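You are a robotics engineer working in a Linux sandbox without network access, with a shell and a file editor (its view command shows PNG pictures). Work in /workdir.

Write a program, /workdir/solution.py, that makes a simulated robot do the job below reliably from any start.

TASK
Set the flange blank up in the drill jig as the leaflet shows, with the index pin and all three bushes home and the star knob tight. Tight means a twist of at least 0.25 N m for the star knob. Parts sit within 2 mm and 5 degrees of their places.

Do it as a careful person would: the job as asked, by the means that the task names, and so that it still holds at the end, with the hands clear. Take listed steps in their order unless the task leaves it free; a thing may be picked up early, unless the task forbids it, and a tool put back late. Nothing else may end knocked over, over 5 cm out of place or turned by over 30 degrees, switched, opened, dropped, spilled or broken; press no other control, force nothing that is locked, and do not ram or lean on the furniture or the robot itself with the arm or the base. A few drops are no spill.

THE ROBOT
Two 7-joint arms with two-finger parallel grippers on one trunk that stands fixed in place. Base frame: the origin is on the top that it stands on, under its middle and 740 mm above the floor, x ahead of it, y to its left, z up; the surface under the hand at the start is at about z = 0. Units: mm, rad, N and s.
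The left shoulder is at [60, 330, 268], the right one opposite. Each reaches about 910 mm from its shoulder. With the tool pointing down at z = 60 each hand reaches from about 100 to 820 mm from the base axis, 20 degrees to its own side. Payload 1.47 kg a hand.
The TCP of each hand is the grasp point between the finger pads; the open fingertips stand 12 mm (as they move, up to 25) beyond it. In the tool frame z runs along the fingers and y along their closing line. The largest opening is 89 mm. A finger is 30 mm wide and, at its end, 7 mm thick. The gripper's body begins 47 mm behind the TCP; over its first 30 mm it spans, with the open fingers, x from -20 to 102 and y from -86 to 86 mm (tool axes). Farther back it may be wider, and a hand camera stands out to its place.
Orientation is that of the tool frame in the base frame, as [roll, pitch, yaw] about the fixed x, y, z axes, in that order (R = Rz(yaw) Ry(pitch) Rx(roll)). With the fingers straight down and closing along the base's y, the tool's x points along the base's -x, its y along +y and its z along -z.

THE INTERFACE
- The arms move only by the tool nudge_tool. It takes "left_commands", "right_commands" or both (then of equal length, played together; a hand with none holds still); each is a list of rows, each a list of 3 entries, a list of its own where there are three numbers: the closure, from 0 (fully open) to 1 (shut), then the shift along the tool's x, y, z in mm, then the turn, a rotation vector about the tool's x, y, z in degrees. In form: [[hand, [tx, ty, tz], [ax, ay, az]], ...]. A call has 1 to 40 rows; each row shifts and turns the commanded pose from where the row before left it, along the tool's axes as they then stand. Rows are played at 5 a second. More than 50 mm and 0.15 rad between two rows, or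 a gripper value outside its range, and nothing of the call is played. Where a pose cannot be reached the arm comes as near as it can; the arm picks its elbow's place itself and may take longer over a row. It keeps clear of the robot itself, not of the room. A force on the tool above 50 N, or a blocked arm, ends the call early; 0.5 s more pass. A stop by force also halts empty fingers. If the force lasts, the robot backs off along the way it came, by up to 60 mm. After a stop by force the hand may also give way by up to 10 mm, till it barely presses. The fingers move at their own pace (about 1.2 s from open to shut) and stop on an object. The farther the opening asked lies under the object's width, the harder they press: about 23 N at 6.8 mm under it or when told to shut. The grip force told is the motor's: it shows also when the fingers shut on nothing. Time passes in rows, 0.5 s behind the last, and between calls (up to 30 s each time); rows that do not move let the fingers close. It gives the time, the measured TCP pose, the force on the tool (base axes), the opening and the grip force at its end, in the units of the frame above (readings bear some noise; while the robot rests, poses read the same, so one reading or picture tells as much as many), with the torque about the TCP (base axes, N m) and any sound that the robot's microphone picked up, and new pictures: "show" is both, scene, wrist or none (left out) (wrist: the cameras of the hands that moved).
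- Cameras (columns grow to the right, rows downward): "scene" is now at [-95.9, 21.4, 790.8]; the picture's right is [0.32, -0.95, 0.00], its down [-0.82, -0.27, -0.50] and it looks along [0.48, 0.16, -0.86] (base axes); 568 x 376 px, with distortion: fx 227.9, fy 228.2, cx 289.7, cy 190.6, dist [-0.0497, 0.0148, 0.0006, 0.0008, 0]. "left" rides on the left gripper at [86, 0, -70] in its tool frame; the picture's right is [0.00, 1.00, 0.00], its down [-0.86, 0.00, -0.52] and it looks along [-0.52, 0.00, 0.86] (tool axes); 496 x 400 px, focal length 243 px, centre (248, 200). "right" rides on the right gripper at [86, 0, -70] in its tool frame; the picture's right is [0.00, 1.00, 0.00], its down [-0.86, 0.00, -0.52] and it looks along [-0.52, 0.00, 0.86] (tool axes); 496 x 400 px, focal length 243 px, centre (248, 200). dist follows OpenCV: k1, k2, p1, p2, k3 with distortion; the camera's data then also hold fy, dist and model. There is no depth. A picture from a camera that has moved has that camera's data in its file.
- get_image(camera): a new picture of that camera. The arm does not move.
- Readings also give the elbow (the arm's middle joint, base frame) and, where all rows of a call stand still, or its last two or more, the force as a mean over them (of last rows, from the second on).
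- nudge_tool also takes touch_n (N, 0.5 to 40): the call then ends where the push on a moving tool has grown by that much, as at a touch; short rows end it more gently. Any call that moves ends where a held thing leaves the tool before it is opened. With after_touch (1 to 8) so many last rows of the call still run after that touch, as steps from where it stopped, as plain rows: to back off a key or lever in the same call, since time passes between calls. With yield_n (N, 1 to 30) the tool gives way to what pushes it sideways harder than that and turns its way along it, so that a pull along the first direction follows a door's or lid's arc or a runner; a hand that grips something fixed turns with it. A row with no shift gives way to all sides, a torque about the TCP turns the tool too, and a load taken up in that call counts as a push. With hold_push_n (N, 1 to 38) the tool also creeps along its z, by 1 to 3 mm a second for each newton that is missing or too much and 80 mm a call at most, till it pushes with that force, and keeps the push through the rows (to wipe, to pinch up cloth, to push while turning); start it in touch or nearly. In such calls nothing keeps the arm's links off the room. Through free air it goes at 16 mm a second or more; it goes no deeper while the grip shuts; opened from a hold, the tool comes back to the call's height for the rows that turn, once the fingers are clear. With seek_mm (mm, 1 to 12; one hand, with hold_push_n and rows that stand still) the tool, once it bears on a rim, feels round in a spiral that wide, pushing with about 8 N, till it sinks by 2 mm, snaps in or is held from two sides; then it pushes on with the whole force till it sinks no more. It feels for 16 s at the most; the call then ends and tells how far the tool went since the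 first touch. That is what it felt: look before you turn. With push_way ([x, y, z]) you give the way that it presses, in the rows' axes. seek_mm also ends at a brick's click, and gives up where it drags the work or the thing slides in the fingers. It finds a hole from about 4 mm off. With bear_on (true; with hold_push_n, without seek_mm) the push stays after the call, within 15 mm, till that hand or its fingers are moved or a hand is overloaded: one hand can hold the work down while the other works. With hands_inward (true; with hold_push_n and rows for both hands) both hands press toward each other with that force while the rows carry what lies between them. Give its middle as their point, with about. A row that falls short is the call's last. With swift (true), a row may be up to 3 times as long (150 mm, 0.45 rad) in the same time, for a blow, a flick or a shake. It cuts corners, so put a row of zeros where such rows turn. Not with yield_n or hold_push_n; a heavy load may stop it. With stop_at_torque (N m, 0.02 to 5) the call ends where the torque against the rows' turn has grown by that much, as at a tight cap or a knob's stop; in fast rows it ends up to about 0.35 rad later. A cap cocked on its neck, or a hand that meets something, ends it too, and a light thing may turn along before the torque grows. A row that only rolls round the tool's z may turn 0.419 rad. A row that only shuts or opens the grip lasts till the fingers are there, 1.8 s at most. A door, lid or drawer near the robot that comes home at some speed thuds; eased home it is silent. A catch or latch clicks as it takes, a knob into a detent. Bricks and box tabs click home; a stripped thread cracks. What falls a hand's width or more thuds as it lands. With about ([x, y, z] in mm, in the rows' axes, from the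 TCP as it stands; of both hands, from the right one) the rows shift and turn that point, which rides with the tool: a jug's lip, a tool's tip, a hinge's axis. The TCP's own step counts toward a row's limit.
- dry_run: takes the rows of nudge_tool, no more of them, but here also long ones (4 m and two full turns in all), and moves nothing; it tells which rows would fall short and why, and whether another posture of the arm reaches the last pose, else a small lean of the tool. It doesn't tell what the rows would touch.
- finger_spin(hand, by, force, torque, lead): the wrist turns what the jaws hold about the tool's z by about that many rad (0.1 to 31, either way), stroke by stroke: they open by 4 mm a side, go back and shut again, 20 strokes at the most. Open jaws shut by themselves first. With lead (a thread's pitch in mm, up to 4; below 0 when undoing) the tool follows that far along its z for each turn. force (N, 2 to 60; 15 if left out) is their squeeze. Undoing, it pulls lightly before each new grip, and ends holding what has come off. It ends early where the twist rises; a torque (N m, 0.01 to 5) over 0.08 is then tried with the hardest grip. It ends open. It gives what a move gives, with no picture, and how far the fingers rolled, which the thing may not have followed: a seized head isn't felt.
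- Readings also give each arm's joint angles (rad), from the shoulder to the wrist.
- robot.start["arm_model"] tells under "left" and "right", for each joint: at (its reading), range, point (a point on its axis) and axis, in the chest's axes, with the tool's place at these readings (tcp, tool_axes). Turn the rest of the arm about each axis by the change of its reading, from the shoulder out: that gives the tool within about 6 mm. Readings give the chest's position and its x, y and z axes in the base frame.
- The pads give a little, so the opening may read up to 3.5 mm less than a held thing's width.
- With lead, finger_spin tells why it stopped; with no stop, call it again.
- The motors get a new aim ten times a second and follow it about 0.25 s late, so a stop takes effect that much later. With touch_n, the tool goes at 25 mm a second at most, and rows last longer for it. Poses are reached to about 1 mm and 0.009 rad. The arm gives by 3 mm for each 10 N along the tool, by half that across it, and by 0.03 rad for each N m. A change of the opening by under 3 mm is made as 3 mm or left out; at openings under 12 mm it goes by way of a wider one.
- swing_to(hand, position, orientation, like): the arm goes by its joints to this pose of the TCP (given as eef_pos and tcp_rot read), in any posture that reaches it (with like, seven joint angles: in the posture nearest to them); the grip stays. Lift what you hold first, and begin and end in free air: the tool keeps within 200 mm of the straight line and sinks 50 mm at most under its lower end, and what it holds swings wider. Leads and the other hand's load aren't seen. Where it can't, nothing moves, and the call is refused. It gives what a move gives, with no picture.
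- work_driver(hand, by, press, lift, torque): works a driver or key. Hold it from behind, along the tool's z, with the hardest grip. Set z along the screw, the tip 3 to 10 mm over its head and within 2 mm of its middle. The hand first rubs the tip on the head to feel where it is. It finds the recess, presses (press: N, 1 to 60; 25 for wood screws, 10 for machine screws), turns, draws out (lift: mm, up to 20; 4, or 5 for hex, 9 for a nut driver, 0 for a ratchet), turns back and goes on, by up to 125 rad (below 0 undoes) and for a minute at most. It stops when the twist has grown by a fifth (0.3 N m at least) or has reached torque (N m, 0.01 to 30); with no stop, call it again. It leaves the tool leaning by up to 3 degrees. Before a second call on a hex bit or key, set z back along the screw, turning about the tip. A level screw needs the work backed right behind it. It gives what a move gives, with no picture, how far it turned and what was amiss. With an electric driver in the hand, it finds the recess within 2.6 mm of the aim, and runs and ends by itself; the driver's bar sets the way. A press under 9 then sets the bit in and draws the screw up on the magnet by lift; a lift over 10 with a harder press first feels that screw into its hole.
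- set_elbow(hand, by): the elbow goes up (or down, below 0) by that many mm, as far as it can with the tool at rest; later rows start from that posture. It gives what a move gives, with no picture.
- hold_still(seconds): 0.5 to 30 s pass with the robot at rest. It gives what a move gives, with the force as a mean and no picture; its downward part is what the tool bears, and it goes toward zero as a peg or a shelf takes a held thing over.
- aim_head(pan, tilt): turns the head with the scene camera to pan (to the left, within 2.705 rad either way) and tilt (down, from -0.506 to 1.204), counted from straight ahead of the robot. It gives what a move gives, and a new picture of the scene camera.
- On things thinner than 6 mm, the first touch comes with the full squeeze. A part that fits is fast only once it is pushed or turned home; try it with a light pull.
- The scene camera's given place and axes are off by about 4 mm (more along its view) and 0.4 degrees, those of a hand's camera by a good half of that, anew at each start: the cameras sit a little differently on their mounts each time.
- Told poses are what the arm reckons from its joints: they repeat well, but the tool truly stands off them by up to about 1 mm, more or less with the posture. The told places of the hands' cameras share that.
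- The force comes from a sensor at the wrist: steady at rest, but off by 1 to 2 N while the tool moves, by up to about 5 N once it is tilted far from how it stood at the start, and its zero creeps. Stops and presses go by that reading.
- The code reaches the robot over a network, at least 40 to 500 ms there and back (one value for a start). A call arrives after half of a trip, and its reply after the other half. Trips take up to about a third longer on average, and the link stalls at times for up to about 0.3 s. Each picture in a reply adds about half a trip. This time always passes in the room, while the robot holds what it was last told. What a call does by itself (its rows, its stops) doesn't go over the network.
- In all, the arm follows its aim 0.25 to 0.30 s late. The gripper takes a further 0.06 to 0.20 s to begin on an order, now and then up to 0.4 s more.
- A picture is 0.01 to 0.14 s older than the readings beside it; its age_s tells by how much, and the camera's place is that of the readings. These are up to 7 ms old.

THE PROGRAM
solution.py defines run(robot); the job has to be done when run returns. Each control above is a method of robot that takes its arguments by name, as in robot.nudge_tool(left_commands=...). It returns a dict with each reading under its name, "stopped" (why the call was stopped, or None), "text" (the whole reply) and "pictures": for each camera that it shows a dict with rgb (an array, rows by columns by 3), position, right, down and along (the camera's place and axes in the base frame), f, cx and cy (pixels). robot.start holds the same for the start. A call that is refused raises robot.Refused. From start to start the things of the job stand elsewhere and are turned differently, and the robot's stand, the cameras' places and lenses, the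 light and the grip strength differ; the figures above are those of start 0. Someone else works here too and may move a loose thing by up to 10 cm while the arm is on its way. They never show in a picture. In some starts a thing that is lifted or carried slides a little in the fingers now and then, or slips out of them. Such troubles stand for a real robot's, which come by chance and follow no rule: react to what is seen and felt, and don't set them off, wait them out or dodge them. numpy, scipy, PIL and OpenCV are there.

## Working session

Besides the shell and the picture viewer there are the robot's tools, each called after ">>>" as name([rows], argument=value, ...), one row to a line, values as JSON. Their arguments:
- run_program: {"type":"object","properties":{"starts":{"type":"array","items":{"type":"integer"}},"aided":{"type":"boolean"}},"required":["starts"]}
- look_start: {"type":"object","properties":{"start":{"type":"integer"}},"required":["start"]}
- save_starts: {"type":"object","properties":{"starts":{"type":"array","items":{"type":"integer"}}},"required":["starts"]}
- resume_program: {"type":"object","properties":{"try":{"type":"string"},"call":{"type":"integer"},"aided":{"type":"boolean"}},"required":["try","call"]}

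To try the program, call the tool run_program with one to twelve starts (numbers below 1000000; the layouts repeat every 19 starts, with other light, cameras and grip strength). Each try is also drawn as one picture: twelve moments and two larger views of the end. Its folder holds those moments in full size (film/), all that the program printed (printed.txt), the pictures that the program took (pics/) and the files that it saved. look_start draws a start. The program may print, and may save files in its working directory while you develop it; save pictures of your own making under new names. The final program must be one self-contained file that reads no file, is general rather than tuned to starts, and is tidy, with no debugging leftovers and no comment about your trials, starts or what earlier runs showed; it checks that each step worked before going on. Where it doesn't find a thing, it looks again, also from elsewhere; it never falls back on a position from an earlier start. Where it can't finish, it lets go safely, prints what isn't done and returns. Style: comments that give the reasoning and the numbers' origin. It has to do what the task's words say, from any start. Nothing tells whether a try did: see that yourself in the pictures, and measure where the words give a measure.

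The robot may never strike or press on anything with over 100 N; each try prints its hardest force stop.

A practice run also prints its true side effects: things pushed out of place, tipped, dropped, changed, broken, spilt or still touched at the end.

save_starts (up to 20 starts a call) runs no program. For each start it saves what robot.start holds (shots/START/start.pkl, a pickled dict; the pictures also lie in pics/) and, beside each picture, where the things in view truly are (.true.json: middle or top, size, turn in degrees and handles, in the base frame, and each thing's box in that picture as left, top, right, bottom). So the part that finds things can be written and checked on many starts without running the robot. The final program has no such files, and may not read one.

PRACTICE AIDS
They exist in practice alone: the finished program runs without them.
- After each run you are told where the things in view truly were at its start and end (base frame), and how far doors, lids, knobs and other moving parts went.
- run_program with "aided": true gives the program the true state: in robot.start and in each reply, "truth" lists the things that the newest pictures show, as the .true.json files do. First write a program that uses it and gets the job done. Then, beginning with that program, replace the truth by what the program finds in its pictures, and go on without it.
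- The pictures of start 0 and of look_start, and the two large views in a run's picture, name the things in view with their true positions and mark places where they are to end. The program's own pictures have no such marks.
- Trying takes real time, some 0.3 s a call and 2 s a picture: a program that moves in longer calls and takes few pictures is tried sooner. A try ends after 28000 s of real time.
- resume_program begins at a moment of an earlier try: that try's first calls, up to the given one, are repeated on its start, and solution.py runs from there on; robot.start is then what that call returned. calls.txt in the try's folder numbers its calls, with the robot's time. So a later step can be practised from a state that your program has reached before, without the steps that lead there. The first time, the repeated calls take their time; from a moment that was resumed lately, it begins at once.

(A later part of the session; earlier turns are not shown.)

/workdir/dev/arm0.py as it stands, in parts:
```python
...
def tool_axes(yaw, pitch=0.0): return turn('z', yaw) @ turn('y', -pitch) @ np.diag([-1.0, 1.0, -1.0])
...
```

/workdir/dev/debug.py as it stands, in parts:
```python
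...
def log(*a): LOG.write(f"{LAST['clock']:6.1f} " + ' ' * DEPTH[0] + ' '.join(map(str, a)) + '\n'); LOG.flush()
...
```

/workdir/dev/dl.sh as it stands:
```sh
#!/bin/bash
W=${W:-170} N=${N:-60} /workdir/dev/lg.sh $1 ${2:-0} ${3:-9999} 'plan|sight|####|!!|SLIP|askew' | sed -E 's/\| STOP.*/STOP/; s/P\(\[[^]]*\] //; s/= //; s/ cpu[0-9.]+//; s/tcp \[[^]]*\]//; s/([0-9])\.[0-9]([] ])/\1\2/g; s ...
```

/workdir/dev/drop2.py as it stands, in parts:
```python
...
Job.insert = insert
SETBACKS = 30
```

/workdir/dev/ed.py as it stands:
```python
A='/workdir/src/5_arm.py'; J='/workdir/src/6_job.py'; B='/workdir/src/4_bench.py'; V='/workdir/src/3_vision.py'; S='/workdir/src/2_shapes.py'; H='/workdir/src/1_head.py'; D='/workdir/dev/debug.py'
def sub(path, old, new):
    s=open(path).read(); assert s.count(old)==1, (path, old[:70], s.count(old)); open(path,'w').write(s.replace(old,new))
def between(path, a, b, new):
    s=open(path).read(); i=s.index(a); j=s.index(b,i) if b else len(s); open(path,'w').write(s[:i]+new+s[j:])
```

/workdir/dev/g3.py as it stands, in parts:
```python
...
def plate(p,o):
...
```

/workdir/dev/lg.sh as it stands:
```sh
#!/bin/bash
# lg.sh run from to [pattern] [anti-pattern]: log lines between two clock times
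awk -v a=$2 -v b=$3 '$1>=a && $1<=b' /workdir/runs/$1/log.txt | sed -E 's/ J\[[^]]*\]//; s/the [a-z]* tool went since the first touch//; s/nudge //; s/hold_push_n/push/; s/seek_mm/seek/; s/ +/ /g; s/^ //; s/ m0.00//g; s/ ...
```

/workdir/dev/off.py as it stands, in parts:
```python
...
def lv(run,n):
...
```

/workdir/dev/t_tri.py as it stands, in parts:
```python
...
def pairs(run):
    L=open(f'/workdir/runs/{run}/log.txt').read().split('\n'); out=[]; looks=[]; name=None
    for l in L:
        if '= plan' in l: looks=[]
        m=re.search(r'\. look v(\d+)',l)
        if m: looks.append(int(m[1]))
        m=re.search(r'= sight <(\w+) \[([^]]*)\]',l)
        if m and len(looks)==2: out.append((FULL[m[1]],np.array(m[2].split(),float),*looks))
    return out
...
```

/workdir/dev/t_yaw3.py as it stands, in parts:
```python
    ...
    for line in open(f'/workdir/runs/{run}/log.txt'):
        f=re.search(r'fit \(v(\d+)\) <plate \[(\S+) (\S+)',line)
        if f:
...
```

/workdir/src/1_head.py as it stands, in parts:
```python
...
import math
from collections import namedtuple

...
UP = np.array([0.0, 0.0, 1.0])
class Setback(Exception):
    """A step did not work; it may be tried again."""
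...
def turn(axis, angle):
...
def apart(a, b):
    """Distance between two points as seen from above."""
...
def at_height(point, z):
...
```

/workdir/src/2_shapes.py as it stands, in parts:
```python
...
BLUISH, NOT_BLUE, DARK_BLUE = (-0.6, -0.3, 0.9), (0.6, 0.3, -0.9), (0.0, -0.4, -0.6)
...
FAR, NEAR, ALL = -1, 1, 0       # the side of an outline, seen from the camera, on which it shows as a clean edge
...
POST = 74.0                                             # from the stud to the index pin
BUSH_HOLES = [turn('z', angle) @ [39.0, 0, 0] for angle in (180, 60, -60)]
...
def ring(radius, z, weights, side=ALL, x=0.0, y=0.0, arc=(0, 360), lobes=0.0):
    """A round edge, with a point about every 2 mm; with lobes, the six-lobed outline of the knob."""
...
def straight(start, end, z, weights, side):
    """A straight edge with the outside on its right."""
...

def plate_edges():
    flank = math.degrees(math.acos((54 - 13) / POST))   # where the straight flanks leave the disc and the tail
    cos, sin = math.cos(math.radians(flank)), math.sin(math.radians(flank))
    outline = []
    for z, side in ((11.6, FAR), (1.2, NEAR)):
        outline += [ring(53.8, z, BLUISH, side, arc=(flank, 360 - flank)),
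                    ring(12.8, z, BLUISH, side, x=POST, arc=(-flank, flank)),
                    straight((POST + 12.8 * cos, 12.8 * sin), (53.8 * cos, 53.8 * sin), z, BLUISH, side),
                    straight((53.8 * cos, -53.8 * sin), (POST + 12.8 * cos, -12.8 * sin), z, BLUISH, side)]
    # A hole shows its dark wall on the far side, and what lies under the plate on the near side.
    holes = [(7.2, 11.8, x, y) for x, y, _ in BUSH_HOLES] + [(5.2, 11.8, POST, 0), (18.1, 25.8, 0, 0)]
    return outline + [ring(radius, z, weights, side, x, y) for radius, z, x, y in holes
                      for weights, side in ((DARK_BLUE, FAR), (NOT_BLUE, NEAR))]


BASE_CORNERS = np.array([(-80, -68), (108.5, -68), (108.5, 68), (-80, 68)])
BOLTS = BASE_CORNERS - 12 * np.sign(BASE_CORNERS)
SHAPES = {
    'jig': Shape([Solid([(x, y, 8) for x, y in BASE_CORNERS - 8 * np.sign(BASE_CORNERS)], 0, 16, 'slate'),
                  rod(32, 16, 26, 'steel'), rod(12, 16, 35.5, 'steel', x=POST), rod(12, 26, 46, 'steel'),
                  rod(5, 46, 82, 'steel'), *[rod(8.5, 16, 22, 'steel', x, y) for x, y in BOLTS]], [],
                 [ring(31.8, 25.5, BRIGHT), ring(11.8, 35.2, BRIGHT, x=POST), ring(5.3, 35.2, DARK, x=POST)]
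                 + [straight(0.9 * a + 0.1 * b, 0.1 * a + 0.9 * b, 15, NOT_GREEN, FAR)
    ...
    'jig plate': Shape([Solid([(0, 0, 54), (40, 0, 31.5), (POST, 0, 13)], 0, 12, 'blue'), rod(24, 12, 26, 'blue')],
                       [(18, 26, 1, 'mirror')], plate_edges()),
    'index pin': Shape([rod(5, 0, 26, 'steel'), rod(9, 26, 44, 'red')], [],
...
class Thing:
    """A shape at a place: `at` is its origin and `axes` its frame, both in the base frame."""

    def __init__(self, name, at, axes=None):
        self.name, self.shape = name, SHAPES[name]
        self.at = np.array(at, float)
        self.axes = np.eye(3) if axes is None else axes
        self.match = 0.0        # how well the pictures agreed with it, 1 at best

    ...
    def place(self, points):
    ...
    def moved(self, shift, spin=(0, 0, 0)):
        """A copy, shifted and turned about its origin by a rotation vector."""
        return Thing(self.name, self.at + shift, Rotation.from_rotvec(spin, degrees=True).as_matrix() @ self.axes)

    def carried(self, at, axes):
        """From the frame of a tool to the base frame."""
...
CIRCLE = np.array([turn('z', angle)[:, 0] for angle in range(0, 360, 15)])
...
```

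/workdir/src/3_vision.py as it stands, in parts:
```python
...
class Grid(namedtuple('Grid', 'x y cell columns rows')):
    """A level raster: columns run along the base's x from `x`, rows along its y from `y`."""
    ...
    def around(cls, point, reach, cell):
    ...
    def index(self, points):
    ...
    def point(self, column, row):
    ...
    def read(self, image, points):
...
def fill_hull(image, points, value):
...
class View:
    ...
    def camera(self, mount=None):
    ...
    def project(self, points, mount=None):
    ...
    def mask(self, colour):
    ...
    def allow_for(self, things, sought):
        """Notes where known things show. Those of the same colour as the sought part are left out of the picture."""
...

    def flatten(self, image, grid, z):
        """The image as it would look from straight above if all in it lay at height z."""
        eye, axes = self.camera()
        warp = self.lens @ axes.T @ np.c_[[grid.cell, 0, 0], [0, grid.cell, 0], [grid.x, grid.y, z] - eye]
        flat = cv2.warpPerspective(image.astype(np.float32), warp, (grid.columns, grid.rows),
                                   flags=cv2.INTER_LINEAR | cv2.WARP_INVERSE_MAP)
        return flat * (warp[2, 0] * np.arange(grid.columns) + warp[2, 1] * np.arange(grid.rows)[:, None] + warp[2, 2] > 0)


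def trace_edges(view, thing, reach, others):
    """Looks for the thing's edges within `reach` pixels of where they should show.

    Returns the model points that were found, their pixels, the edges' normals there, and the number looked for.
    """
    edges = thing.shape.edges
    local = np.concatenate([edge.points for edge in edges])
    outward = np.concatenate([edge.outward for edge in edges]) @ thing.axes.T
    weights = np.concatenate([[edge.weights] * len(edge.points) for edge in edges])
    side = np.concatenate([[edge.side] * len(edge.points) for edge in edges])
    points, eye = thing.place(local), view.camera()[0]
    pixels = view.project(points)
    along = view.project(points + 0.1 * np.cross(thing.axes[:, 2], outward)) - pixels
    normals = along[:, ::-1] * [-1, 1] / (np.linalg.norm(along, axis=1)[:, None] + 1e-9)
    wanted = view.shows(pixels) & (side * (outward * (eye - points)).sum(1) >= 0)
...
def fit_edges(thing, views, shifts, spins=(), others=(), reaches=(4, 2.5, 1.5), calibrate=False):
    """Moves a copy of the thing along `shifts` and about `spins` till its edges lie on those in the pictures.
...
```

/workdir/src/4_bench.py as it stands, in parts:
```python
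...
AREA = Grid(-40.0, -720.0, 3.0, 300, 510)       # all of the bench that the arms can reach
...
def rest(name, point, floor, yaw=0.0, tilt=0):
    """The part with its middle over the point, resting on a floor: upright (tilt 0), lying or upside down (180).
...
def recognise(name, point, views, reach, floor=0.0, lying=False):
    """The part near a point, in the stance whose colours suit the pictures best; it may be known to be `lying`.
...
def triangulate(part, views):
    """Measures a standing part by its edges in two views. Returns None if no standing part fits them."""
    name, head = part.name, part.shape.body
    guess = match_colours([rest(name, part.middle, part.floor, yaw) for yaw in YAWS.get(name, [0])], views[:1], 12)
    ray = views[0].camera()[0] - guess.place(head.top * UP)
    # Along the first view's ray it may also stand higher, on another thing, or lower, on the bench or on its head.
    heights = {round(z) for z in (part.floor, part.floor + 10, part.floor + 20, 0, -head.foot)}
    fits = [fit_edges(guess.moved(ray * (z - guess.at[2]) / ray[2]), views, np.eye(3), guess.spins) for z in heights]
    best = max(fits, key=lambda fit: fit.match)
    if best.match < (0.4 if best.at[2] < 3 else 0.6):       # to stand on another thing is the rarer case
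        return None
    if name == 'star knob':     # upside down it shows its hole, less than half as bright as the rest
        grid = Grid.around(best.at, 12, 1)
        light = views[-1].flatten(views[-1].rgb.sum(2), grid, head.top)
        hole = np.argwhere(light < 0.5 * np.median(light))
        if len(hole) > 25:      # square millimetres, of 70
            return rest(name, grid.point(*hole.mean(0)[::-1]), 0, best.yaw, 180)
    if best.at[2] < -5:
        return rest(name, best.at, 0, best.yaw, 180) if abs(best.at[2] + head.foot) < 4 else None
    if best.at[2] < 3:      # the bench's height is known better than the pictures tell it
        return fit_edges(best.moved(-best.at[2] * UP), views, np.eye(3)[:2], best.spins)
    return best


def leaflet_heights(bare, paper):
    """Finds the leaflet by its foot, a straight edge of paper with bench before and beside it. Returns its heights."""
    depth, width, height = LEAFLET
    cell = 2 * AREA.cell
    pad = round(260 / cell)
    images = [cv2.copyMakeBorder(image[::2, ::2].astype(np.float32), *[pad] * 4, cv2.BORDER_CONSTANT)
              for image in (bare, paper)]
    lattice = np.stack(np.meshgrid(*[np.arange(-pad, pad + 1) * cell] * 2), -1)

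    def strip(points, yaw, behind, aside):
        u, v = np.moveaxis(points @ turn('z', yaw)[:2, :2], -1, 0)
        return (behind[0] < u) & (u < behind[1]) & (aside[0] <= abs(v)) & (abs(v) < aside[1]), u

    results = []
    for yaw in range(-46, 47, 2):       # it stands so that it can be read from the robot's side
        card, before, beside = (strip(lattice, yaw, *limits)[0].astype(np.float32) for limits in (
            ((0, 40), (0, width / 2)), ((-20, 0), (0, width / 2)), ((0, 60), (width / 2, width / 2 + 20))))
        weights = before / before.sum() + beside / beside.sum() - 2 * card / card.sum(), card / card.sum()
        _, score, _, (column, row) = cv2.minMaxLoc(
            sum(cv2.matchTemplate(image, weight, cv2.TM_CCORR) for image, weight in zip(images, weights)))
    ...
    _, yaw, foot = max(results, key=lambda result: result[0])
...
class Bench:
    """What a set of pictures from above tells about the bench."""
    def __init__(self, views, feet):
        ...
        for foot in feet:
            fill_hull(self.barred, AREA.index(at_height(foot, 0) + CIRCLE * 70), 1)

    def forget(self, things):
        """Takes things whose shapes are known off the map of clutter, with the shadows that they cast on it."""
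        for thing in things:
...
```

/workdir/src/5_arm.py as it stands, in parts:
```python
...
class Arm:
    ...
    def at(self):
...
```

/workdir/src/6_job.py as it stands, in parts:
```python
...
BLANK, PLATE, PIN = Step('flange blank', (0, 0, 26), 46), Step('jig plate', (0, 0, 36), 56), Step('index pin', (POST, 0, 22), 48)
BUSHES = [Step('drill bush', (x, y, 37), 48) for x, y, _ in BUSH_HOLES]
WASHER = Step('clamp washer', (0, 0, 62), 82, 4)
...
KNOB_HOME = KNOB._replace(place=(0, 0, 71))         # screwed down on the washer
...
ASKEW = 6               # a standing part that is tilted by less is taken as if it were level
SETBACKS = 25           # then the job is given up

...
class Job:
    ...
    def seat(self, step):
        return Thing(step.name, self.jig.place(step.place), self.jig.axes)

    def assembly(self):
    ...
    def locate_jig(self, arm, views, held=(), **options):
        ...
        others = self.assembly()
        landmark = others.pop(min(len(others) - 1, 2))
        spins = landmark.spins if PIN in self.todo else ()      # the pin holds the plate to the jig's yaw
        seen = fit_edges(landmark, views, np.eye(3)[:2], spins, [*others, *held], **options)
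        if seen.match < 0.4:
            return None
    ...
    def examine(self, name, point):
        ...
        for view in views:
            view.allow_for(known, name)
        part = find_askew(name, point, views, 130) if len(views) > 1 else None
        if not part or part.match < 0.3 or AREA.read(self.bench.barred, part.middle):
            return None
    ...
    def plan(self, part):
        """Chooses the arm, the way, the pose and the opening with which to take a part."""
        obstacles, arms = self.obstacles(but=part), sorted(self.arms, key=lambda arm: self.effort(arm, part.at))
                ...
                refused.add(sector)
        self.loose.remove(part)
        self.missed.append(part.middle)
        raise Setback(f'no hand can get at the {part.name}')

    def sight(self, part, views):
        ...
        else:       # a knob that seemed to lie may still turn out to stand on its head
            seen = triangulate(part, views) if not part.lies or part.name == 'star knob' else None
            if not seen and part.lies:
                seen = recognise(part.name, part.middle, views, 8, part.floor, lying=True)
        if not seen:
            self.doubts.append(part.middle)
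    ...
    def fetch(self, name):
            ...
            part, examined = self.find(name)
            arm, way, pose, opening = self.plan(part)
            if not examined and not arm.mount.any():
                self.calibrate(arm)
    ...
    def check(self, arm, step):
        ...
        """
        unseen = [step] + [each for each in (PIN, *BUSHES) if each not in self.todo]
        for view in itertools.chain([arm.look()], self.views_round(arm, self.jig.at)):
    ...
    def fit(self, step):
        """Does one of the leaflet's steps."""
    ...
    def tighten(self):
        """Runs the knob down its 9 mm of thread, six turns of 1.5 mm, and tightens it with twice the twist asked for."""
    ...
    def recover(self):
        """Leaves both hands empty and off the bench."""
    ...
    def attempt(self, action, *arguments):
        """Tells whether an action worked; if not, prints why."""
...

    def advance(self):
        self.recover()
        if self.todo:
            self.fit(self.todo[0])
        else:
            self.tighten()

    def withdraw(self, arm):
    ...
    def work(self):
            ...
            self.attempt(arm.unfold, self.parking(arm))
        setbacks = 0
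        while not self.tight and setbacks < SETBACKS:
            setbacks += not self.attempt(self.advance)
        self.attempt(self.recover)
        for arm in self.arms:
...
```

```bash
cd /workdir; cat > dev/t_a.py <<'E'
exec(open('/workdir/dev/off.py').read())
for run,n,c in (('026_start26',49,(338.8,49.0)),('026_start26',51,(338.8,49.0))):
    v=lv(run,n); eye=v.camera()[0]; d=at_height(eye-np.r_[c,0],0); d/=np.linalg.norm(d)
    p=np.r_[c,0]+d*53.8; a,b=v.project(p+47.6*UP),v.project(p+37.2*UP)
    print(n,a,b)
    for t in np.arange(-0.6,2.2,0.2):
        q=a+(b-a)*t; rgb=np.array([map_coordinates(v.rgb[...,k],[[q[1]],[q[0]]],order=1)[0] for k in range(3)])
        print(f'{t:4.1f}',rgb,f'{rgb@BLUISH:.2f} {rgb@[-.8,-.15,.6]:.2f} {rgb@[-1,0,.33]:.2f}')
E
python3 dev/t_a.py
```

```text
49 [247.83 152.69] [247.84 148.02]
-0.6 [0.34 0.65 1.08] 0.58 0.28 0.02
-0.4 [0.34 0.64 1.05] 0.55 0.27 0.01
-0.2 [0.31 0.59 0.97] 0.51 0.25 0.01
 0.0 [0.25 0.5  0.83] 0.45 0.23 0.03
 0.2 [0.18 0.4  0.67] 0.37 0.20 0.04
 0.4 [0.15 0.34 0.54] 0.30 0.16 0.03
 0.6 [0.15 0.32 0.48] 0.25 0.12 0.01
 0.8 [0.16 0.31 0.45] 0.22 0.09 -0.01
 1.0 [0.17 0.29 0.41] 0.18 0.07 -0.03
 1.2 [0.16 0.25 0.33] 0.13 0.03 -0.05
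 1.4 [0.15 0.22 0.27] 0.08 0.00 -0.06
 1.6 [0.17 0.23 0.25] 0.05 -0.02 -0.09
 1.8 [0.19 0.23 0.24] 0.03 -0.04 -0.11
 2.0 [0.19 0.23 0.23] 0.02 -0.05 -0.11
51 [243.9  148.89] [243.99 144.4 ]
-0.6 [0.35 0.65 1.07] 0.56 0.27 0.01
-0.4 [0.34 0.63 1.02] 0.53 0.25 -0.00
-0.2 [0.31 0.58 0.93] 0.48 0.22 -0.00
 0.0 [0.25 0.49 0.79] 0.41 0.20 0.01
 0.2 [0.21 0.42 0.65] 0.34 0.16 0.01
 0.4 [0.2  0.38 0.58] 0.29 0.13 -0.01
 0.6 [0.21 0.38 0.54] 0.24 0.10 -0.04
 0.8 [0.25 0.38 0.51] 0.20 0.05 -0.08
 1.0 [0.28 0.38 0.47] 0.14 0.00 -0.13
 1.2 [0.31 0.39 0.44] 0.09 -0.04 -0.17
 1.4 [0.34 0.39 0.43] 0.06 -0.07 -0.20
 1.6 [0.35 0.4  0.42] 0.05 -0.09 -0.21
 1.8 [0.36 0.4  0.42] 0.04 -0.09 -0.22
 2.0 [0.37 0.42 0.43] 0.04 -0.10 -0.23
```

```bash
cd /workdir; cat > dev/e1.py <<'E'
exec(open('/workdir/dev/ed.py').read())
between(S,'def plate_edges():','BASE_CORNERS = ','''def plate_outline(z, side):
    flank = math.degrees(math.acos((54 - 13) / POST))   # where the straight flanks leave the disc and the tail
    cos, sin = math.cos(math.radians(flank)), math.sin(math.radians(flank))
    return [ring(53.8, z, BLUISH, side, arc=(flank, 360 - flank)),
            ring(12.8, z, BLUISH, side, x=POST, arc=(-flank, flank)),
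            straight((POST + 12.8 * cos, 12.8 * sin), (53.8 * cos, 53.8 * sin), z, BLUISH, side),
            straight((53.8 * cos, -53.8 * sin), (POST + 12.8 * cos, -12.8 * sin), z, BLUISH, side)]


# A hole in the plate shows its dark wall on the far side, and what lies under the plate on the near side.
PLATE_HOLES = [(7.2, 11.8, x, y) for x, y, _ in BUSH_HOLES] + [(5.2, 11.8, POST, 0), (18.1, 25.8, 0, 0)]
PLATE_TOP = plate_outline(11.6, FAR) + [ring(radius, z, weights, side, x, y) for radius, z, x, y in PLATE_HOLES
                                        for weights, side in ((DARK_BLUE, FAR), (NOT_BLUE, NEAR))]
''')
sub(S,"[(18, 26, 1, 'mirror')], plate_edges()),","[(18, 26, 1, 'mirror')], PLATE_TOP + plate_outline(1.2, NEAR)),")
sub(S,'''    def __init__(self, name, at, axes=None):
        self.name, self.shape = name, SHAPES[name]
''','''    def __init__(self, name, at, axes=None, edges=None):
        self.name, self.shape = name, SHAPES[name]
        self.edges = edges or self.shape.edges      # those by which it is to be measured
''')
sub(S,'''        return Thing(self.name, self.at + shift, Rotation.from_rotvec(spin, degrees=True).as_matrix() @ self.axes)
''','''        axes = Rotation.from_rotvec(spin, degrees=True).as_matrix() @ self.axes
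        return Thing(self.name, self.at + shift, axes, self.edges)
''')
sub(V,"    edges = thing.shape.edges\n","    edges = thing.edges\n")
E
python3 dev/e1.py; cat > dev/t_aud.py <<'E'
exec(open('/workdir/dev/off.py').read())
import re
res={}
for run in sys.argv[1:]:
    L=open(f'/workdir/runs/{run}/log.txt').read(); cal={}
    for s,x,y,w in re.findall(r'> calibrate (\w)(?:.|\n)*?= calibrate .*?<jig \[(\S+) (\S+) 0.0\] y(\S+) ',L): cal[{'L':'left','R':'right'}[s]]=Thing('jig',[float(x),float(y),0],turn('z',float(w)))
    ns=[int(n) for n in re.findall(r'fit \(v(\d+)\) <plate',L)][:36]
    for n in ns:
        v=lv(run,n); jig=cal.get(v.hand)
        if not jig: continue
        seat=lambda s: Thing(s.name,jig.place(s.place),jig.axes)
        there=lambda s: any(t['name']==s.name and np.linalg.norm(np.array(t['centre'])-seat(s).middle)<4.5 for t in v.truth)
        small=[s for s in (PIN,*BUSHES) if there(s)]; tops=[seat(s) for s in (WASHER,KNOB_HOME) if there(s)]
        held=[v.held.carried(v.tool_at,v.tool_axes)] if v.held else []
        for var in ('old','top','top+r','all+r'):
            p=seat(PLATE); e=list(PLATE_TOP if 'top' in var else p.edges)
            if '+r' in var: e+=[ed._replace(points=ed.points+np.subtract(s.place,PLATE.place)) for s in small for ed in SHAPES[s.name].edges]
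            p.edges=e; others=[jig,seat(BLANK)]+[seat(s) for s in small]+tops+held
            f=fit_edges(p,[v],np.eye(3)[:2],p.spins if PIN not in small else (),others)
            d=(f.at-p.at)@v.tool_axes; zs=[]
            if not held:
              for s in small:
                t=seat(s).moved(f.at-p.at); o=[q for q in others+[p] if q.name!=s.name or apart(q.at,t.at)>8]
                g=fit_edges(t,[v],[UP,v.tool_axes[:,1]],(),o)
                if g.match>.4: zs.append(g.at[2]-t.at[2])
            res.setdefault((min(len(small),2)+len(tops),var),[]).append((d[0],d[1],f.match,zs))
for k in sorted(res):
    r=res[k]; a=np.array([x[:3] for x in r]); z=np.array(sum((x[3] for x in r),[])+[0])
    print(k,len(r),f'dx {a[:,0].mean():.2f}±{a[:,0].std():.2f} max{abs(a[:,0]).max():.1f} dy ±{a[:,1].std():.2f} max{abs(a[:,1]).max():.1f} m{np.median(a[:,2]):.2f} min{a[:,2].min():.2f} z {z.mean():.2f}±{z.std():.2f} [{z.min():.1f} {z.max():.1f}]')
E
python3 dev/t_aud.py 026_start{13,43,28,17,18,38,26} 022_start{25,29,12,33,34,35}
```

```text
(no output)
```

```bash
cd /workdir; grep -m2 -A0 '= calibrate' runs/026_start26/log.txt; sed -i 's/y(\\S+) '"'"',L)/y(\\S+) ?'"'"',L)/' dev/t_aud.py; grep -m3 'fit (v' runs/026_start26/log.txt | cut -c1-150; grep -c 'fit *(v' runs/026_start26/log.txt
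```

```text
  60.3    = calibrate  [1.51 0.04 -0.43 0.10 0.13 0.04]<jig [338.8 49.0 0.0] y-90.0 t0.0 m0.00> 
--
 171.9    = calibrate  [-0.03 0.41 -0.40 0.28 0.06 0.40]<jig [338.7 50.1 0.0] y-90.0 t0.0 m0.00> 
  60.3       fit (v9 v10 v11 v12) <jig [338.8 49.0 0.0] y-90.0 t0.0 m0.65> moved [0.8 -0.1 0.0]
 140.3      fit (v25) <plate [339.1 48.7 36.0] y-90.7 t0.0 m0.89> moved [0.0 -0.5 0.0]
 149.2      fit (v26) <plate [339.1 48.4 36.0] y-90.4 t0.0 m0.91> moved [0.3 -0.2 -0.0]
47
```

```bash
cd /workdir; sed -i 's/= calibrate \.\*?<jig/= calibrate .*?<jig/; s/r.> calibrate (\\w)/r'"'"'> calibrate +(\\w)/' dev/t_aud.py; grep -n 'findall' dev/t_aud.py | cut -c1-160; python3 dev/t_aud.py 026_start{13,43,28,17,18,38,26} 022_start{25,29,12,33,34,35}
```

```text
6:    for s,x,y,w in re.findall(r'> calibrate +(\w)(?:.|\n)*?= calibrate .*?<jig \[(\S+) (\S+) 0.0\] y(\S+) ?',L): cal[{'L':'left','R':'right'}[s]]=Thing('jig',
7:    ns=[int(n) for n in re.findall(r'fit \(v(\d+)\) <plate',L)][:36]
(0, 'all+r') 13 dx 0.07±0.39 max0.9 dy ±0.31 max0.7 m0.89 min0.78 z 0.00±0.00 [0.0 0.0]
(0, 'old') 13 dx 0.07±0.39 max0.9 dy ±0.31 max0.7 m0.89 min0.78 z 0.00±0.00 [0.0 0.0]
(0, 'top') 13 dx 0.07±0.40 max0.9 dy ±0.31 max0.7 m0.96 min0.84 z 0.00±0.00 [0.0 0.0]
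(0, 'top+r') 13 dx 0.07±0.40 max0.9 dy ±0.31 max0.7 m0.96 min0.84 z 0.00±0.00 [0.0 0.0]
(1, 'all+r') 26 dx 0.11±0.29 max0.8 dy ±0.35 max0.7 m0.87 min0.70 z -0.17±0.29 [-0.7 0.3]
(1, 'old') 26 dx 0.09±0.30 max0.8 dy ±0.35 max0.7 m0.86 min0.71 z -0.18±0.32 [-0.7 0.3]
(1, 'top') 26 dx 0.12±0.32 max0.9 dy ±0.36 max0.7 m0.96 min0.71 z -0.18±0.33 [-0.7 0.3]
(1, 'top+r') 26 dx 0.15±0.31 max0.8 dy ±0.36 max0.7 m0.95 min0.70 z -0.17±0.29 [-0.7 0.2]
(2, 'all+r') 92 dx 0.31±0.51 max2.3 dy ±0.37 max1.4 m0.89 min0.72 z -0.07±0.58 [-1.5 3.2]
(2, 'old') 92 dx 0.25±0.48 max2.3 dy ±0.38 max1.4 m0.89 min0.40 z -0.11±0.59 [-1.6 3.0]
(2, 'top') 92 dx 0.30±0.54 max2.7 dy ±0.37 max1.4 m0.99 min0.84 z -0.10±0.63 [-1.6 3.0]
(2, 'top+r') 92 dx 0.33±0.53 max2.6 dy ±0.37 max1.4 m0.97 min0.75 z -0.04±0.59 [-1.5 3.2]
(3, 'all+r') 34 dx 0.24±0.59 max2.0 dy ±0.42 max1.4 m0.82 min0.58 z -0.23±0.69 [-1.6 2.6]
(3, 'old') 34 dx -0.74±0.73 max2.3 dy ±0.56 max1.7 m0.76 min0.42 z -1.99±1.82 [-7.6 1.1]
(3, 'top') 34 dx 0.17±0.74 max2.1 dy ±0.42 max1.5 m1.00 min0.67 z -0.32±0.82 [-1.7 2.8]
(3, 'top+r') 34 dx 0.33±0.62 max2.0 dy ±0.41 max1.4 m0.97 min0.73 z -0.07±0.74 [-1.0 3.1]
(4, 'all+r') 78 dx 0.23±0.36 max1.1 dy ±0.43 max1.3 m0.81 min0.61 z -0.21±0.64 [-2.8 2.8]
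(4, 'old') 78 dx -0.85±1.10 max3.5 dy ±0.53 max1.5 m0.76 min0.49 z -2.62±1.70 [-6.8 0.6]
(4, 'top') 78 dx -0.06±0.45 max2.0 dy ±0.46 max1.4 m1.00 min0.54 z -0.66±0.74 [-3.5 2.5]
(4, 'top+r') 78 dx 0.31±0.37 max1.2 dy ±0.43 max1.2 m0.97 min0.77 z -0.07±0.63 [-1.4 3.0]
```

```bash
cd /workdir; sed -i "s/            res.setdefault/            if var=='top+r' and (abs(d[0])>1.5 or any(abs(z)>1.5 for z in zs)): print(run,n,d,np.round(zs,1),v.tool_at[2])\n            res.setdefault/; s/for var in (.*):/for var in ('top+r',):/" dev/t_aud.py;  python3 dev/t_aud.py 026_start{13,43,28,17,18,38,26} 022_start{25,29,12,33,34,35}
```

```text
026_start13 61 [ 0.17  0.61 -0.  ] [ 1.9 -0.2 -0.4] 149.8
026_start43 58 [0.82 0.27 0.  ] [ 3.1 -0.9 -1.  -0.5] 126.4
026_start43 66 [-0.25 -0.31 -0.  ] [ 1.8 -0.  -0.8  0.6] 152.1
026_start43 129 [0.82 0.38 0.  ] [ 1.8 -0.6 -0.6 -0.5] 156.8
026_start28 62 [ 0.63  0.05 -0.01] [ 1.9 -0.6  0.2 -0.6] 149.6
026_start17 56 [1.95 0.77 0.  ] [] 150.5
026_start17 57 [2.62 0.29 0.  ] [ 0.4 -0.6  0.2] 117.3
026_start17 58 [ 2.19  0.11 -0.  ] [ 0.7 -0.3 -0.7  0.7] 149.4
026_start17 61 [1.92 0.22 0.  ] [] 150.6
026_start17 62 [ 1.97  0.3  -0.01] [ 1.4 -0.4 -0.2  0.3] 132.3
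026_start17 63 [1.83 0.12 0.  ] [ 0.7 -0.3 -0.5  0.7] 149.4
026_start17 64 [1.21 0.97 0.  ] [ 2.6 -1.   0.3 -0.9] 150.1
026_start17 66 [ 1.42 -0.78 -0.01] [-0.9  1.9 -0.7  0.3] 149.4
026_start38 59 [ 0.68  0.04 -0.  ] [ 3.2 -0.9  0.1] 150.2
026_start26 39 [ 0.18 -0.53  0.  ] [ 2.2 -1.  -0.1] 150.4
026_start26 50 [ 0.59  0.1  -0.  ] [ 1.5 -0.7 -0.2 -0.6] 150.1
022_start25 42 [ 0.16 -0.08 -0.  ] [-0.8 -0.  -1.5 -0.6] 115.8
022_start12 50 [ 0.9  -0.11 -0.  ] [ 3.  -0.6 -0.4 -0.1] 148.6
(0, 'top+r') 13 dx 0.07±0.40 max0.9 dy ±0.31 max0.7 m0.96 min0.84 z 0.00±0.00 [0.0 0.0]
(1, 'top+r') 26 dx 0.15±0.31 max0.8 dy ±0.36 max0.7 m0.95 min0.70 z -0.17±0.29 [-0.7 0.2]
(2, 'top+r') 92 dx 0.33±0.53 max2.6 dy ±0.37 max1.4 m0.97 min0.75 z -0.04±0.59 [-1.5 3.2]
(3, 'top+r') 34 dx 0.33±0.62 max2.0 dy ±0.41 max1.4 m0.97 min0.73 z -0.07±0.74 [-1.0 3.1]
(4, 'top+r') 78 dx 0.31±0.37 max1.2 dy ±0.43 max1.2 m0.97 min0.77 z -0.07±0.63 [-1.4 3.0]
```

```bash
cd /workdir; cat > dev/e1.py <<'E'
exec(open('/workdir/dev/ed.py').read())
sub(J,'''        return Thing(step.name, self.jig.place(step.place), self.jig.axes)
''','''        # In the jig the plate's foot is lost in its own shadow, so only its top is measured there.
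        return Thing(step.name, self.jig.place(step.place), self.jig.axes, PLATE_TOP if step is PLATE else None)

    def pegs(self):
        """The steps done whose parts stand loose in the plate."""
        return [step for step in (PIN, *BUSHES) if step not in self.todo]
''')
sub(J,'''        landmark = others.pop(min(len(others) - 1, 2))
''','''        landmark = others.pop(min(len(others) - 1, 2))
        landmark.edges = landmark.edges + [edge._replace(points=edge.points + np.subtract(step.place, PLATE.place))
                                           for step in self.pegs() for edge in SHAPES[step.name].edges]
''')
sub(J,"unseen = [step] + [each for each in (PIN, *BUSHES) if each not in self.todo]","unseen = [step, *self.pegs()]")
E
python3 dev/e1.py; N=70 dev/dl.sh 026_start38 60 1000 | cut -c1-130;  N=9 dev/dl.sh 026_start13 0 1000 | tail -1;
```

```text
61 plan (L W(w36 p0 rNone) y-180 p0) 58) 
65 sight <blank [252 157 0] m0.94> TRUE [253 158 15] y-47 t0 
67 sight <blank [252 157 0] m1.00> TRUE [253 158 15] y-47 t0 
84 plan (L W(w48 p0 rNone) y-120 p0) 70) 
88 sight <plate [428 395 0] y-30 m0.84> TRUE [443 390 13] y-25 t0 
90 !! sight the jig plate does not stand as it did
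108 askew 19 <plate y-26 m0.89> mid [384 427 13] lean0 floor0 TRUE [401 420 13] y-27 t0
108 plan (L W(w48 p0 rNone) y75 p0) 70) 
124 plan (L W(w48 p0 rNone) y60 p0) 70) 
126 sight <plate [400 440 0] y-40 m0.85> TRUE [413 430 13] y-38 t0 
128 sight <plate [399 439 0] y-37 m0.83> TRUE [413 430 13] y-38 t0 
147 plan (L W(w17 p0 rNone) y0 p0) 39.50) 
151 sight <pin [497 76 0] m0.65> TRUE [498 77 22] y100 t0 
153 sight <pin [497 76 0] m1.00> TRUE [498 77 22] y100 t0 
173 plan (R W(w20 p0 rNone) y-15 p0) 42) 
191 plan (R W(w20 p0 rNone) y165 p0) 42) 
195 sight <bush [584 -144 0] m0.72> TRUE [584 -144 12] y88 t0 
197 sight <bush [584 -144 0] m1.00> TRUE [584 -144 12] y88 t0 
203 . SLIP R [569 -136 149] w0 row 5 (right hand): the held thing left the tool
203 !! insert the drill bush slipped out of the fingers
237 plan (R W(w20 p0 rNone) y30 p0) 42) 
242 sight <bush [201 -2 0] m0.78> TRUE [200 -3 12] y-114 t0 
244 sight <bush [201 -2 0] m0.97> TRUE [200 -3 12] y-114 t0 
262 plan (R W(w20 p0 r0) y8 p0) 42) 
266 sight <bush [485 -14 8] y8 t82 m0.79> TRUE [495 -13 10] y91 t90 
268 sight <bush [485 -14 8] y8 t82 m0.78> TRUE [495 -13 10] y91 t90 
281 plan (R W(w20 p0 r0) y-20 p0) 42) 
284 sight <bush [613 -192 23] y180 t180 m0.63> TRUE [613 -192 12] y-33 t180 
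286 !! sight the drill bush is not where it was
288 plan (R W(w20 p-56 r26) y-67 p-56) 42) 
293 sight <bush [555 -109 8] y-56 t82 m0.72> TRUE [559 -118 10] y23 t90 
295 sight <bush [556 -109 8] y-72 t82 m0.87> TRUE [559 -118 10] y23 t90 
311 plan (R W(w20 p0 rNone) y165 p0) 42) 
313 sight <bush [562 -120 0] m0.75> TRUE [561 -120 12] y-149 t0 
315 sight <bush [560 -120 0] m0.30> TRUE [561 -120 12] y-149 t0 
394 askew 68 <bush y141 t47 m0.06> mid [514 222 73] lean142 floor60 TRUE [390 189 48] y126 t0
426 askew 72 <bush y-0 t180 m0.62> mid [612 -192 11] lean92 floor0 TRUE [613 -192 12] y-33 t180
426 plan (R W(w14 p0 r-60) y60 p0) 36) 
448 plan (R W(w20 p-56 r26) y51 p-56) 42) 
460 sight <bush [547 -291 8] y28 t82 m0.69> TRUE [556 -285 10] y135 t75 
462 sight <bush [547 -290 8] y28 t82 m0.71> TRUE [556 -285 10] y135 t75 
464 !! pick the right hand did not arrive: out of reach
482 askew 78 <bush y40 t78 m0.85> mid [555 -284 9] lean40 floor0 TRUE [556 -285 10] y135 t75
482 plan (R W(w20 p-54 r24) y40 p-54) 42) 
513 plan (R W(w20 p0 rNone) y45 p0) 42) 
515 sight <bush [560 -280 0] m0.77> TRUE [560 -280 12] y152 t0 
517 sight <bush [560 -279 0] m0.93> TRUE [560 -280 12] y152 t0 
524 . SLIP R [526 -215 149] w0 row 11 (right hand): the held thing left the tool
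524 !! insert the drill bush slipped out of the fingers
558 plan (R W(w20 p0 r0) y-40 p0) 42) 
563 sight <bush [538 -286 23] y180 t180 m0.65> TRUE [538 -286 12] y169 t180 
565 !! sight the drill bush is not where it was
623 askew 102 <bush y140 t46 m0.04> mid [511 222 77] lean140 floor64 TRUE [390 189 48] y126 t0
651 askew 106 <bush y-120 t177 m0.62> mid [538 -286 11] lean-174 floor0 TRUE [538 -286 12] y169 t180
651 plan (R W(w14 p0 r-60) y60 p0) 36) 
674 plan (R W(w20 p-56 r26) y49 p-56) 42) 
686 sight <bush [508 -287 8] y60 t82 m0.81> TRUE [515 -280 10] y-36 t90 
688 sight <bush [508 -287 8] y60 t82 m0.88> TRUE [515 -280 10] y-36 t90 
698 . SLIP R [509 -292 40] w0 row 1 (right hand): the held thing left the tool
698 !! set_down the drill bush slipped out of the fingers
737 plan (R W(w14 p0 r-60) y-15 p0) 36) 
742 sight <bush [610 -169 23] y180 t180 m0.61> TRUE [610 -169 12] y-1 t180 
744 !! sight the drill bush is not where it was
778 !! plan no hand can get at the drill bush
837 askew 138 <bush y24 t54 m0.19> mid [544 232 49] lean24 floor37 TRUE [424 130 48] y-164 t0
861 askew 142 <bush y-0 t176 m0.57> mid [610 -169 12] lean90 floor0 TRUE [610 -169 12] y-1 t180
861 plan (R W(w14 p0 r-60) y75 p0) 36) 
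882 plan (R W(w20 p-56 r26) y-31 p-56) 42) 
894 sight <bush [383 -228 8] y-8 t82 m0.73> TRUE [394 -232 10] y63 t75 
896 sight <bush [384 -228 8] y-12 t82 m0.73> TRUE [394 -232 10] y63 t75 
111 sight <plate [466 267 0] y120 m0.83> TRUE [457 280 13] y117 t0 
```

```bash
cd /workdir; N=200 dev/dl.sh 026_start13 0 1000 | grep -B3 -A3 '!!' | cut -c1-130; echo; N=200 dev/dl.sh 026_start17 0 1000 | grep -B3 -A3 '!!' | cut -c1-130; T=$(grep -m1 'did not arrive' runs/026_start17/log.txt | awk '{print $1}'); awk -v t=$T '$1>t-14 && $1<=t+8' runs/026_start17/log.txt | cut -c1-210 | sed -E 's/ +/ /g'
```

```text
192 sight <bush [349 -231 0] m1.00> TRUE [350 -231 12] y155 t0 
216 plan (L W(w20 p0 rNone) y15 p0) 42) 
222 sight <bush [549 129 0] m0.74> TRUE [549 129 12] y-56 t0 
225 !! sight the drill bush does not stand as it did
241 askew 37 <bush y-100 t90 m0.87> mid [553 184 10] lean-100 floor0 TRUE [555 185 10] y-6 t90
249 plan (L W(w23 p-35 r-35) y170 p-35) 45) 
270 plan (L W(w20 p0 rNone) y75 p0) 42) 

189 sight <bush [283 -115 0] m0.87> TRUE [284 -116 12] y-174 t0 
218 plan (L W(w20 p20 r20) y56 p20) 42) 
223 sight <bush [516 147 23] y180 t180 m0.52> TRUE [517 150 12] y-91 t180 
225 !! sight the drill bush is not where it was
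283 askew 48 <bush y119 t176 m0.57> mid [515 148 12] lean-60 floor0 TRUE [517 150 12] y-91 t180
283 plan (L W(w14 p0 r-60) y15 p0) 36) 
310 plan (L W(w20 p-56 r26) y-118 p-56) 42) 
321 sight <bush [371 412 8] y-136 t82 m0.68> TRUE [365 406 10] y-32 t75 
323 sight <bush [371 412 8] y-136 t82 m0.70> TRUE [365 406 10] y-32 t75 
332 !! set_down the left hand did not arrive: out of reach
341 plan (L W(w20 p0 rNone) y-120 p0) 42) 
343 sight <bush [360 395 0] m0.65> TRUE [360 397 12] y-21 t0 
345 sight <bush [359 395 0] m0.97> TRUE [360 397 12] y-21 t0 
 319.5 . L nudge 40 [352.4 385.8 149.9] w42.0 F[-0.1 0.6 -0.5] J[-2.5 0.7 2.7 2.9 -1.1 1.1 2.0] 
 320.7 . L nudge 3 [352.2 386.1 149.7] w42.0 F[-0.7 1.0 -1.3] J[-2.3 0.6 2.7 3.0 -1.3 1.3 2.4] 
 321.5 . look v52 L P([352.2 386.2 149.6] y-119 p-56)
 321.5 = sight <bush [371.7 412.8 8.4] y-136.0 t82.0 m0.68> TRUE [365 406 10] y-32.0 t75 
 322.8 . L nudge 3 [355.8 391.3 63.6] w42.0 F[-0.4 0.8 -1.2] J[-2.1 0.1 2.5 2.9 -1.5 1.0 2.8] 
 323.7 . look v53 L P([355.6 391.4 63.2] y-118 p-56)
 323.7 = sight <bush [371.7 412.8 8.4] y-136.0 t82.0 m0.70> TRUE [365 406 10] y-32.0 t75 
 323.7 > pick L <bush [371.7 412.8 8.4] y-136.0 t82.0 m0.70> W(w20 p-56 r26)
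 325.4 . L nudge 3 [352.8 393.1 53.1] w42.0 F[-1.0 0.5 -1.5] J[-2.3 0.2 2.5 3.1 -2.0 1.0 2.8] 
 327.4 . L nudge 7 {'touch_n': 6} [353.3 393.8 28.5] w42.0 F[-0.8 0.8 -1.2] J[-2.2 -0.0 2.5 3.0 -2.0 0.9 3.0] 
 328.9 . L nudge 1 [353.5 393.6 28.4] w20.1 F[-0.3 1.1 -1.1] J[-2.2 -0.0 2.5 3.0 -2.0 0.9 3.0] 
 328.9 > set_down L
 332.0 . L nudge 34 [354.9 393.6 140.1] w20.1 F[-0.1 1.3 -1.4] J[-2.9 0.8 3.1 3.2 -1.6 0.8 2.2] 
 332.0 !! set_down the left hand did not arrive: out of reach
 332.0 > set_down L
 336.5 . L nudge 18 [369.0 413.5 40.8] w20.1 F[0.1 0.0 -0.6] J[-1.8 0.8 1.4 2.4 -0.6 1.0 1.1] 
 338.2 . L nudge 5 {'touch_n': 3} [369.2 412.8 28.8] w20.1 F[0.0 0.6 0.5] J[-1.8 0.8 1.3 2.4 -0.6 1.0 1.1] | STOP stopped in row 5 (left hand): the force on the tool changed by as much as was asked; the comm
 339.4 . L nudge 1 [369.2 412.8 28.7] w36.0 F[-0.1 0.2 0.1] J[-1.8 0.8 1.3 2.4 -0.6 1.0 1.1] 
```

```bash
cd /workdir; cat > dev/e1.py <<'E'
exec(open('/workdir/dev/ed.py').read())
between(B,"    if name == 'star knob':     # upside down it shows its hole","def leaflet_heights",'''    upside_down = best.at if abs(best.at[2] + head.foot) < 4 else None
    if name == 'star knob':     # upside down it shows its hole, less than half as bright as the rest
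        grid = Grid.around(best.at, 12, 1)
        light = views[-1].flatten(views[-1].rgb.sum(2), grid, head.top)
        hole = np.argwhere(light < 0.5 * np.median(light))
        if len(hole) > 25:      # square millimetres, of 70
            return on_its_head(grid.point(*hole.mean(0)[::-1]))
    if best.at[2] < -5:
        return on_its_head(best.at) if abs(best.at[2] + head.foot) < 4 else None
    if best.at[2] < 3:      # the bench's height is known better than the pictures tell it
        return fit_edges(best.moved(-best.at[2] * UP), views, np.eye(3)[:2], best.spins)
    return best


'''.replace("    upside_down = best.at if abs(best.at[2] + head.foot) < 4 else None\n",""))
sub(B,'''    name, head = part.name, part.shape.body
    guess =''','''    def on_its_head(point):
        thing = rest(name, point, 0, best.yaw, 180)
        thing.match = best.match
        return thing

    name, head = part.name, part.shape.body
    guess =''')
between(V,"    def flatten(self, image, grid, z):","def trace_edges",'''    def warp(self, grid, z):
        """The map from the cells of a grid at height z to the pixels."""
        eye, axes = self.camera()
        return self.lens @ axes.T @ np.c_[[grid.cell, 0, 0], [0, grid.cell, 0], [grid.x, grid.y, z] - eye]

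    def flatten(self, image, grid, z):
        """The image as it would look from straight above if all in it lay at height z."""
        warp = self.warp(grid, z)
        flat = cv2.warpPerspective(image.astype(np.float32), warp, (grid.columns, grid.rows),
                                   flags=cv2.INTER_LINEAR | cv2.WARP_INVERSE_MAP)
        depth = warp[2, 0] * np.arange(grid.columns) + warp[2, 1] * np.arange(grid.rows)[:, None] + warp[2, 2]
        return flat * (depth > 0)

    def ignore_white(self, mask, grid):
        """Leaves out what is as pale as steel, where it shows on a masked part of the bench."""
        covered = cv2.warpPerspective(mask, self.warp(grid, 0), self.clear.shape[::-1]) > 0
        self.clear &= ~(covered & self.mask('steel'))


''')
sub(B,'''            fill_hull(self.barred, AREA.index(at_height(foot, 0) + CIRCLE * 70), 1)
''','''            fill_hull(self.barred, AREA.index(at_height(foot, 0) + CIRCLE * 70), 1)
        for view in views:
            view.ignore_white(self.barred, AREA)
''')
sub(J,'''        self.loose.remove(part)
        if len(views) == 1:
''','''        self.loose.remove(part)
        views[-1].ignore_white(self.bench.barred, AREA)
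        if len(views) == 1:
''')
sub(J,'''            seen = triangulate(part, views) if not part.lies or part.name == 'star knob' else None
            if not seen and part.lies:
                seen = recognise(part.name, part.middle, views, 8, part.floor, lying=True)
''','''            knob = part.name == 'star knob'
            seen = triangulate(part, views) if knob or not part.lies else None
            if not seen and part.lies:
                seen = recognise(part.name, part.middle, views, 8, part.floor, lying=knob)
''')
sub(J,'''            view.allow_for(known, name)
''','''            view.allow_for(known, name)
            view.ignore_white(self.bench.barred, AREA)
''')
sub(J,'''        self.loose.remove(part)
        self.missed.append(part.middle)
        raise Setback(f'no hand can get at the {part.name}')
''','''        return None
''')
sub(J,'''        """Chooses the arm, the way, the pose and the opening with which to take a part."""''','''        """Chooses the arm, the way, the pose and the opening with which to take a part, if there are any."""''')
sub(J,'''            arm, way, pose, opening = self.plan(part)
''','''            if not (plan := self.plan(part)):
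                self.loose.remove(part)
                self.missed.append(part.middle)
                self.doubts += [part.middle] * (not examined)       # it may not rest as it seemed to
                raise Setback(f'no hand can get at the {name}')
            arm, way, pose, opening = plan
''')
sub(J,"SETBACKS = 25           # then the job is given up","SETBACKS = 12           # in any one step; then the job is given up")
sub(J,'''        setbacks = 0
        while not self.tight and setbacks < SETBACKS:
            setbacks += not self.attempt(self.advance)
''','''        setbacks = Counter()
        while not self.tight and SETBACKS not in setbacks.values():
            step = self.todo[0] if self.todo else KNOB_HOME
            setbacks[step] += not self.attempt(self.advance, step)
''')
sub(J,'''    def advance(self):
        self.recover()
        if self.todo:
            self.fit(self.todo[0])
        else:
            self.tighten()
''','''    def advance(self, step):
        self.recover()
        if step is KNOB_HOME:
            self.tighten()
        else:
            self.fit(step)
''')
sub(H,"from collections import namedtuple","from collections import Counter, namedtuple")
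E
python3 dev/e1.py; sed -i 's/^SETBACKS = 30//' dev/drop2.py; cat dev/t_sv.py | head -40
```

```text
exec(open('/workdir/dev/off.py').read())
import re,os
from multiprocessing import Pool
cv2.setNumThreads(1)
def surveys(run,limit=4):
    out=[];cur=None
    for l in open(f'{run}/log.txt'):
        if '> survey' in l: cur=[]
        elif '= survey' in l and cur: out.append(cur); cur=None
        elif cur is not None and '. look v' in l: cur.append(int(re.search(r'look v(\d+)',l)[1]))
    return [(os.path.basename(run),x) for x in out[:limit] if len(x)==8]
def one(job):
    run,ns=job; vs=[lv(run,n) for n in ns]; T={}
    if not vs[0].truth: return ''
    for v in vs:
        for t in v.truth: 
            if not any(u['name']==t['name'] and apart(u['centre'],t['centre'])<8 for u in T.values()): T[len(T)]=t
    T=list(T.values()); b=Bench(vs,[np.array([60,330,0]),np.array([60,-330,0])]); m=re.search(r'survey +\(<jig \[(\S+) (\S+) \S+ y(\S+)',open(f'/workdir/runs/{run}/log.txt').read()); jig=Thing('jig',[float(m[1]),float(m[2]),0],turn('z',float(m[3])))
    jm=b.search('jig')[0].match if ns[0]==1 else 1
    seated=[t for t in T if t['name'] in SHAPES and apart(t['centre'],jig.at)<80 and t['centre'][2]>35]
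    known=[jig]+([Thing('jig plate',jig.at+36*UP,jig.axes)] if any(t['name']=='jig plate' for t in seated) else []); out=[f'jig {jm:.2f}']*int(jm<.55)
    for name in dict.fromkeys(s.name for s in STEPS):
        true=[t for t in T if t['name']==name and t not in seated]
        if not true: continue
        found=b.search(name,known); good=[];bad=[]
        for p in found:
            t=min(true,key=lambda t:apart(t['centre'],p.middle))
            if apart(t['centre'],p.middle)<(25 if name=='jig plate' else 10):
                good.append(p); known.append(p)
                if abs(t['tilt']-p.tilt)>30: out.append(f"STANCE {name.split()[-1]} {t['tilt']}/{p.tilt:.0f}")
                if t['tilt']>20: out.append(f"[t{t['tilt']} {p.match:.2f}]")
            else: bad.append(p)
        lo=min([p.match for p in good],default=-1); hi=max([p.match for p in bad],default=-1)
        if len(good)<len(true): out.append(f'MISS {name}')
        if lo<.4 or hi>lo-.3: out.append(f"{name.split()[-1]} {lo:.2f}"+(f">{hi:.2f}@{bad[0].middle[0]:.0f},{bad[0].middle[1]:.0f}" if hi>.15 else ''))
    return f'{run[4:]}/{ns[0]}: '+' '.join(out) if out else ''
if __name__=='__main__':
    jobs=[j for r in sorted(glob.glob('/workdir/runs/'+(sys.argv[1] if len(sys.argv)>1 else '01[6-9]*'))) if os.path.exists(r+'/log.txt') for j in surveys(r,1 if 'start55' in r else 8)]
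    print(len(jobs),'surveys'); print(*[x for x in Pool(2).map(one,jobs) if x],sep='\n')
```

```bash
cd /workdir; python3 dev/t_sv.py '02[26]*' | cut -c1-150; cat > dev/t_a.py <<'E'
exec(open('/workdir/dev/off.py').read())
vs=[lv('026_start27',n) for n in range(1,9)]; b=Bench(vs,[np.array([60,330,0]),np.array([60,-330,0])])
for n in (21,22,23):
    v=lv('026_start27',n); v.ignore_white(b.barred,AREA); p=recognise('index pin',np.array([498,163,22.]),[v],40); print(p.middle,p.tilt,p.match)
E
python3 dev/t_a.py
```

```text
63 surveys
start12/1: jig 0.37
start13/1: jig 0.39
start25/1: jig 0.28 bush 0.30
start26/1: jig 0.40
start27/1: jig 0.33 STANCE bush 0/82 STANCE bush 0/82 bush 0.23 STANCE knob 0/58
start27/19: bush 0.32
start27/34: bush 0.31
start27/45: bush 0.24
start27/56: bush 0.33
start27/67: bush 0.29
start27/78: bush 0.28
start27/89: bush 0.33
start28/1: jig 0.33
start29/1: jig 0.36
start29/29: MISS index pin pin -1.00>0.34@295,-66
start33/1: jig 0.29
start34/1: jig 0.34 bush 0.29
start35/1: jig 0.31 bush 0.38
start38/1: jig 0.35 [t90 0.88] bush 0.63>0.46@-51,682
start43/1: jig 0.40
start43/39: [t90 0.77]
start13/1: jig 0.39
start17/1: jig 0.36 STANCE bush 180/82 [t180 0.54]
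start17/40: [t180 0.56]
start18/1: jig 0.33
start26/1: jig 0.37
start27/1: jig 0.34 STANCE bush 0/82 STANCE bush 0/82 bush 0.15
start27/24: bush 0.34
start27/35: bush 0.34
start27/44: bush 0.25
start27/55: bush 0.29
start27/66: bush 0.28
start27/75: bush 0.28
start27/86: bush 0.34
start28/1: jig 0.33
start38/1: jig 0.35 [t90 0.85] bush 0.64>0.46@-50,679
start38/37: [t90 0.85] STANCE bush 180/82 [t180 0.56]
start38/60: STANCE bush 180/82 [t180 0.55]
start38/84: STANCE bush 180/82 [t180 0.61] bush 0.61>0.39@-51,681
start38/94: STANCE bush 180/82 [t180 0.55]
start38/112: [t180 0.56] bush 0.56>0.55@-28,637
start38/122: STANCE bush 180/82 [t180 0.59] bush 0.59>0.52@-53,680
start38/130: STANCE bush 180/82 [t180 0.61]
start43/1: jig 0.40
start43/166: [t180 0.25] bush 0.25
start43/186: [t180 0.34] bush 0.34
[497.21 162.21  22.  ] 0.0 0.6755457726972905
[498.79 162.21  22.  ] 0.0 0.7903306372261265
[501.96 163.79  22.  ] 0.0 0.9639251030062205
```

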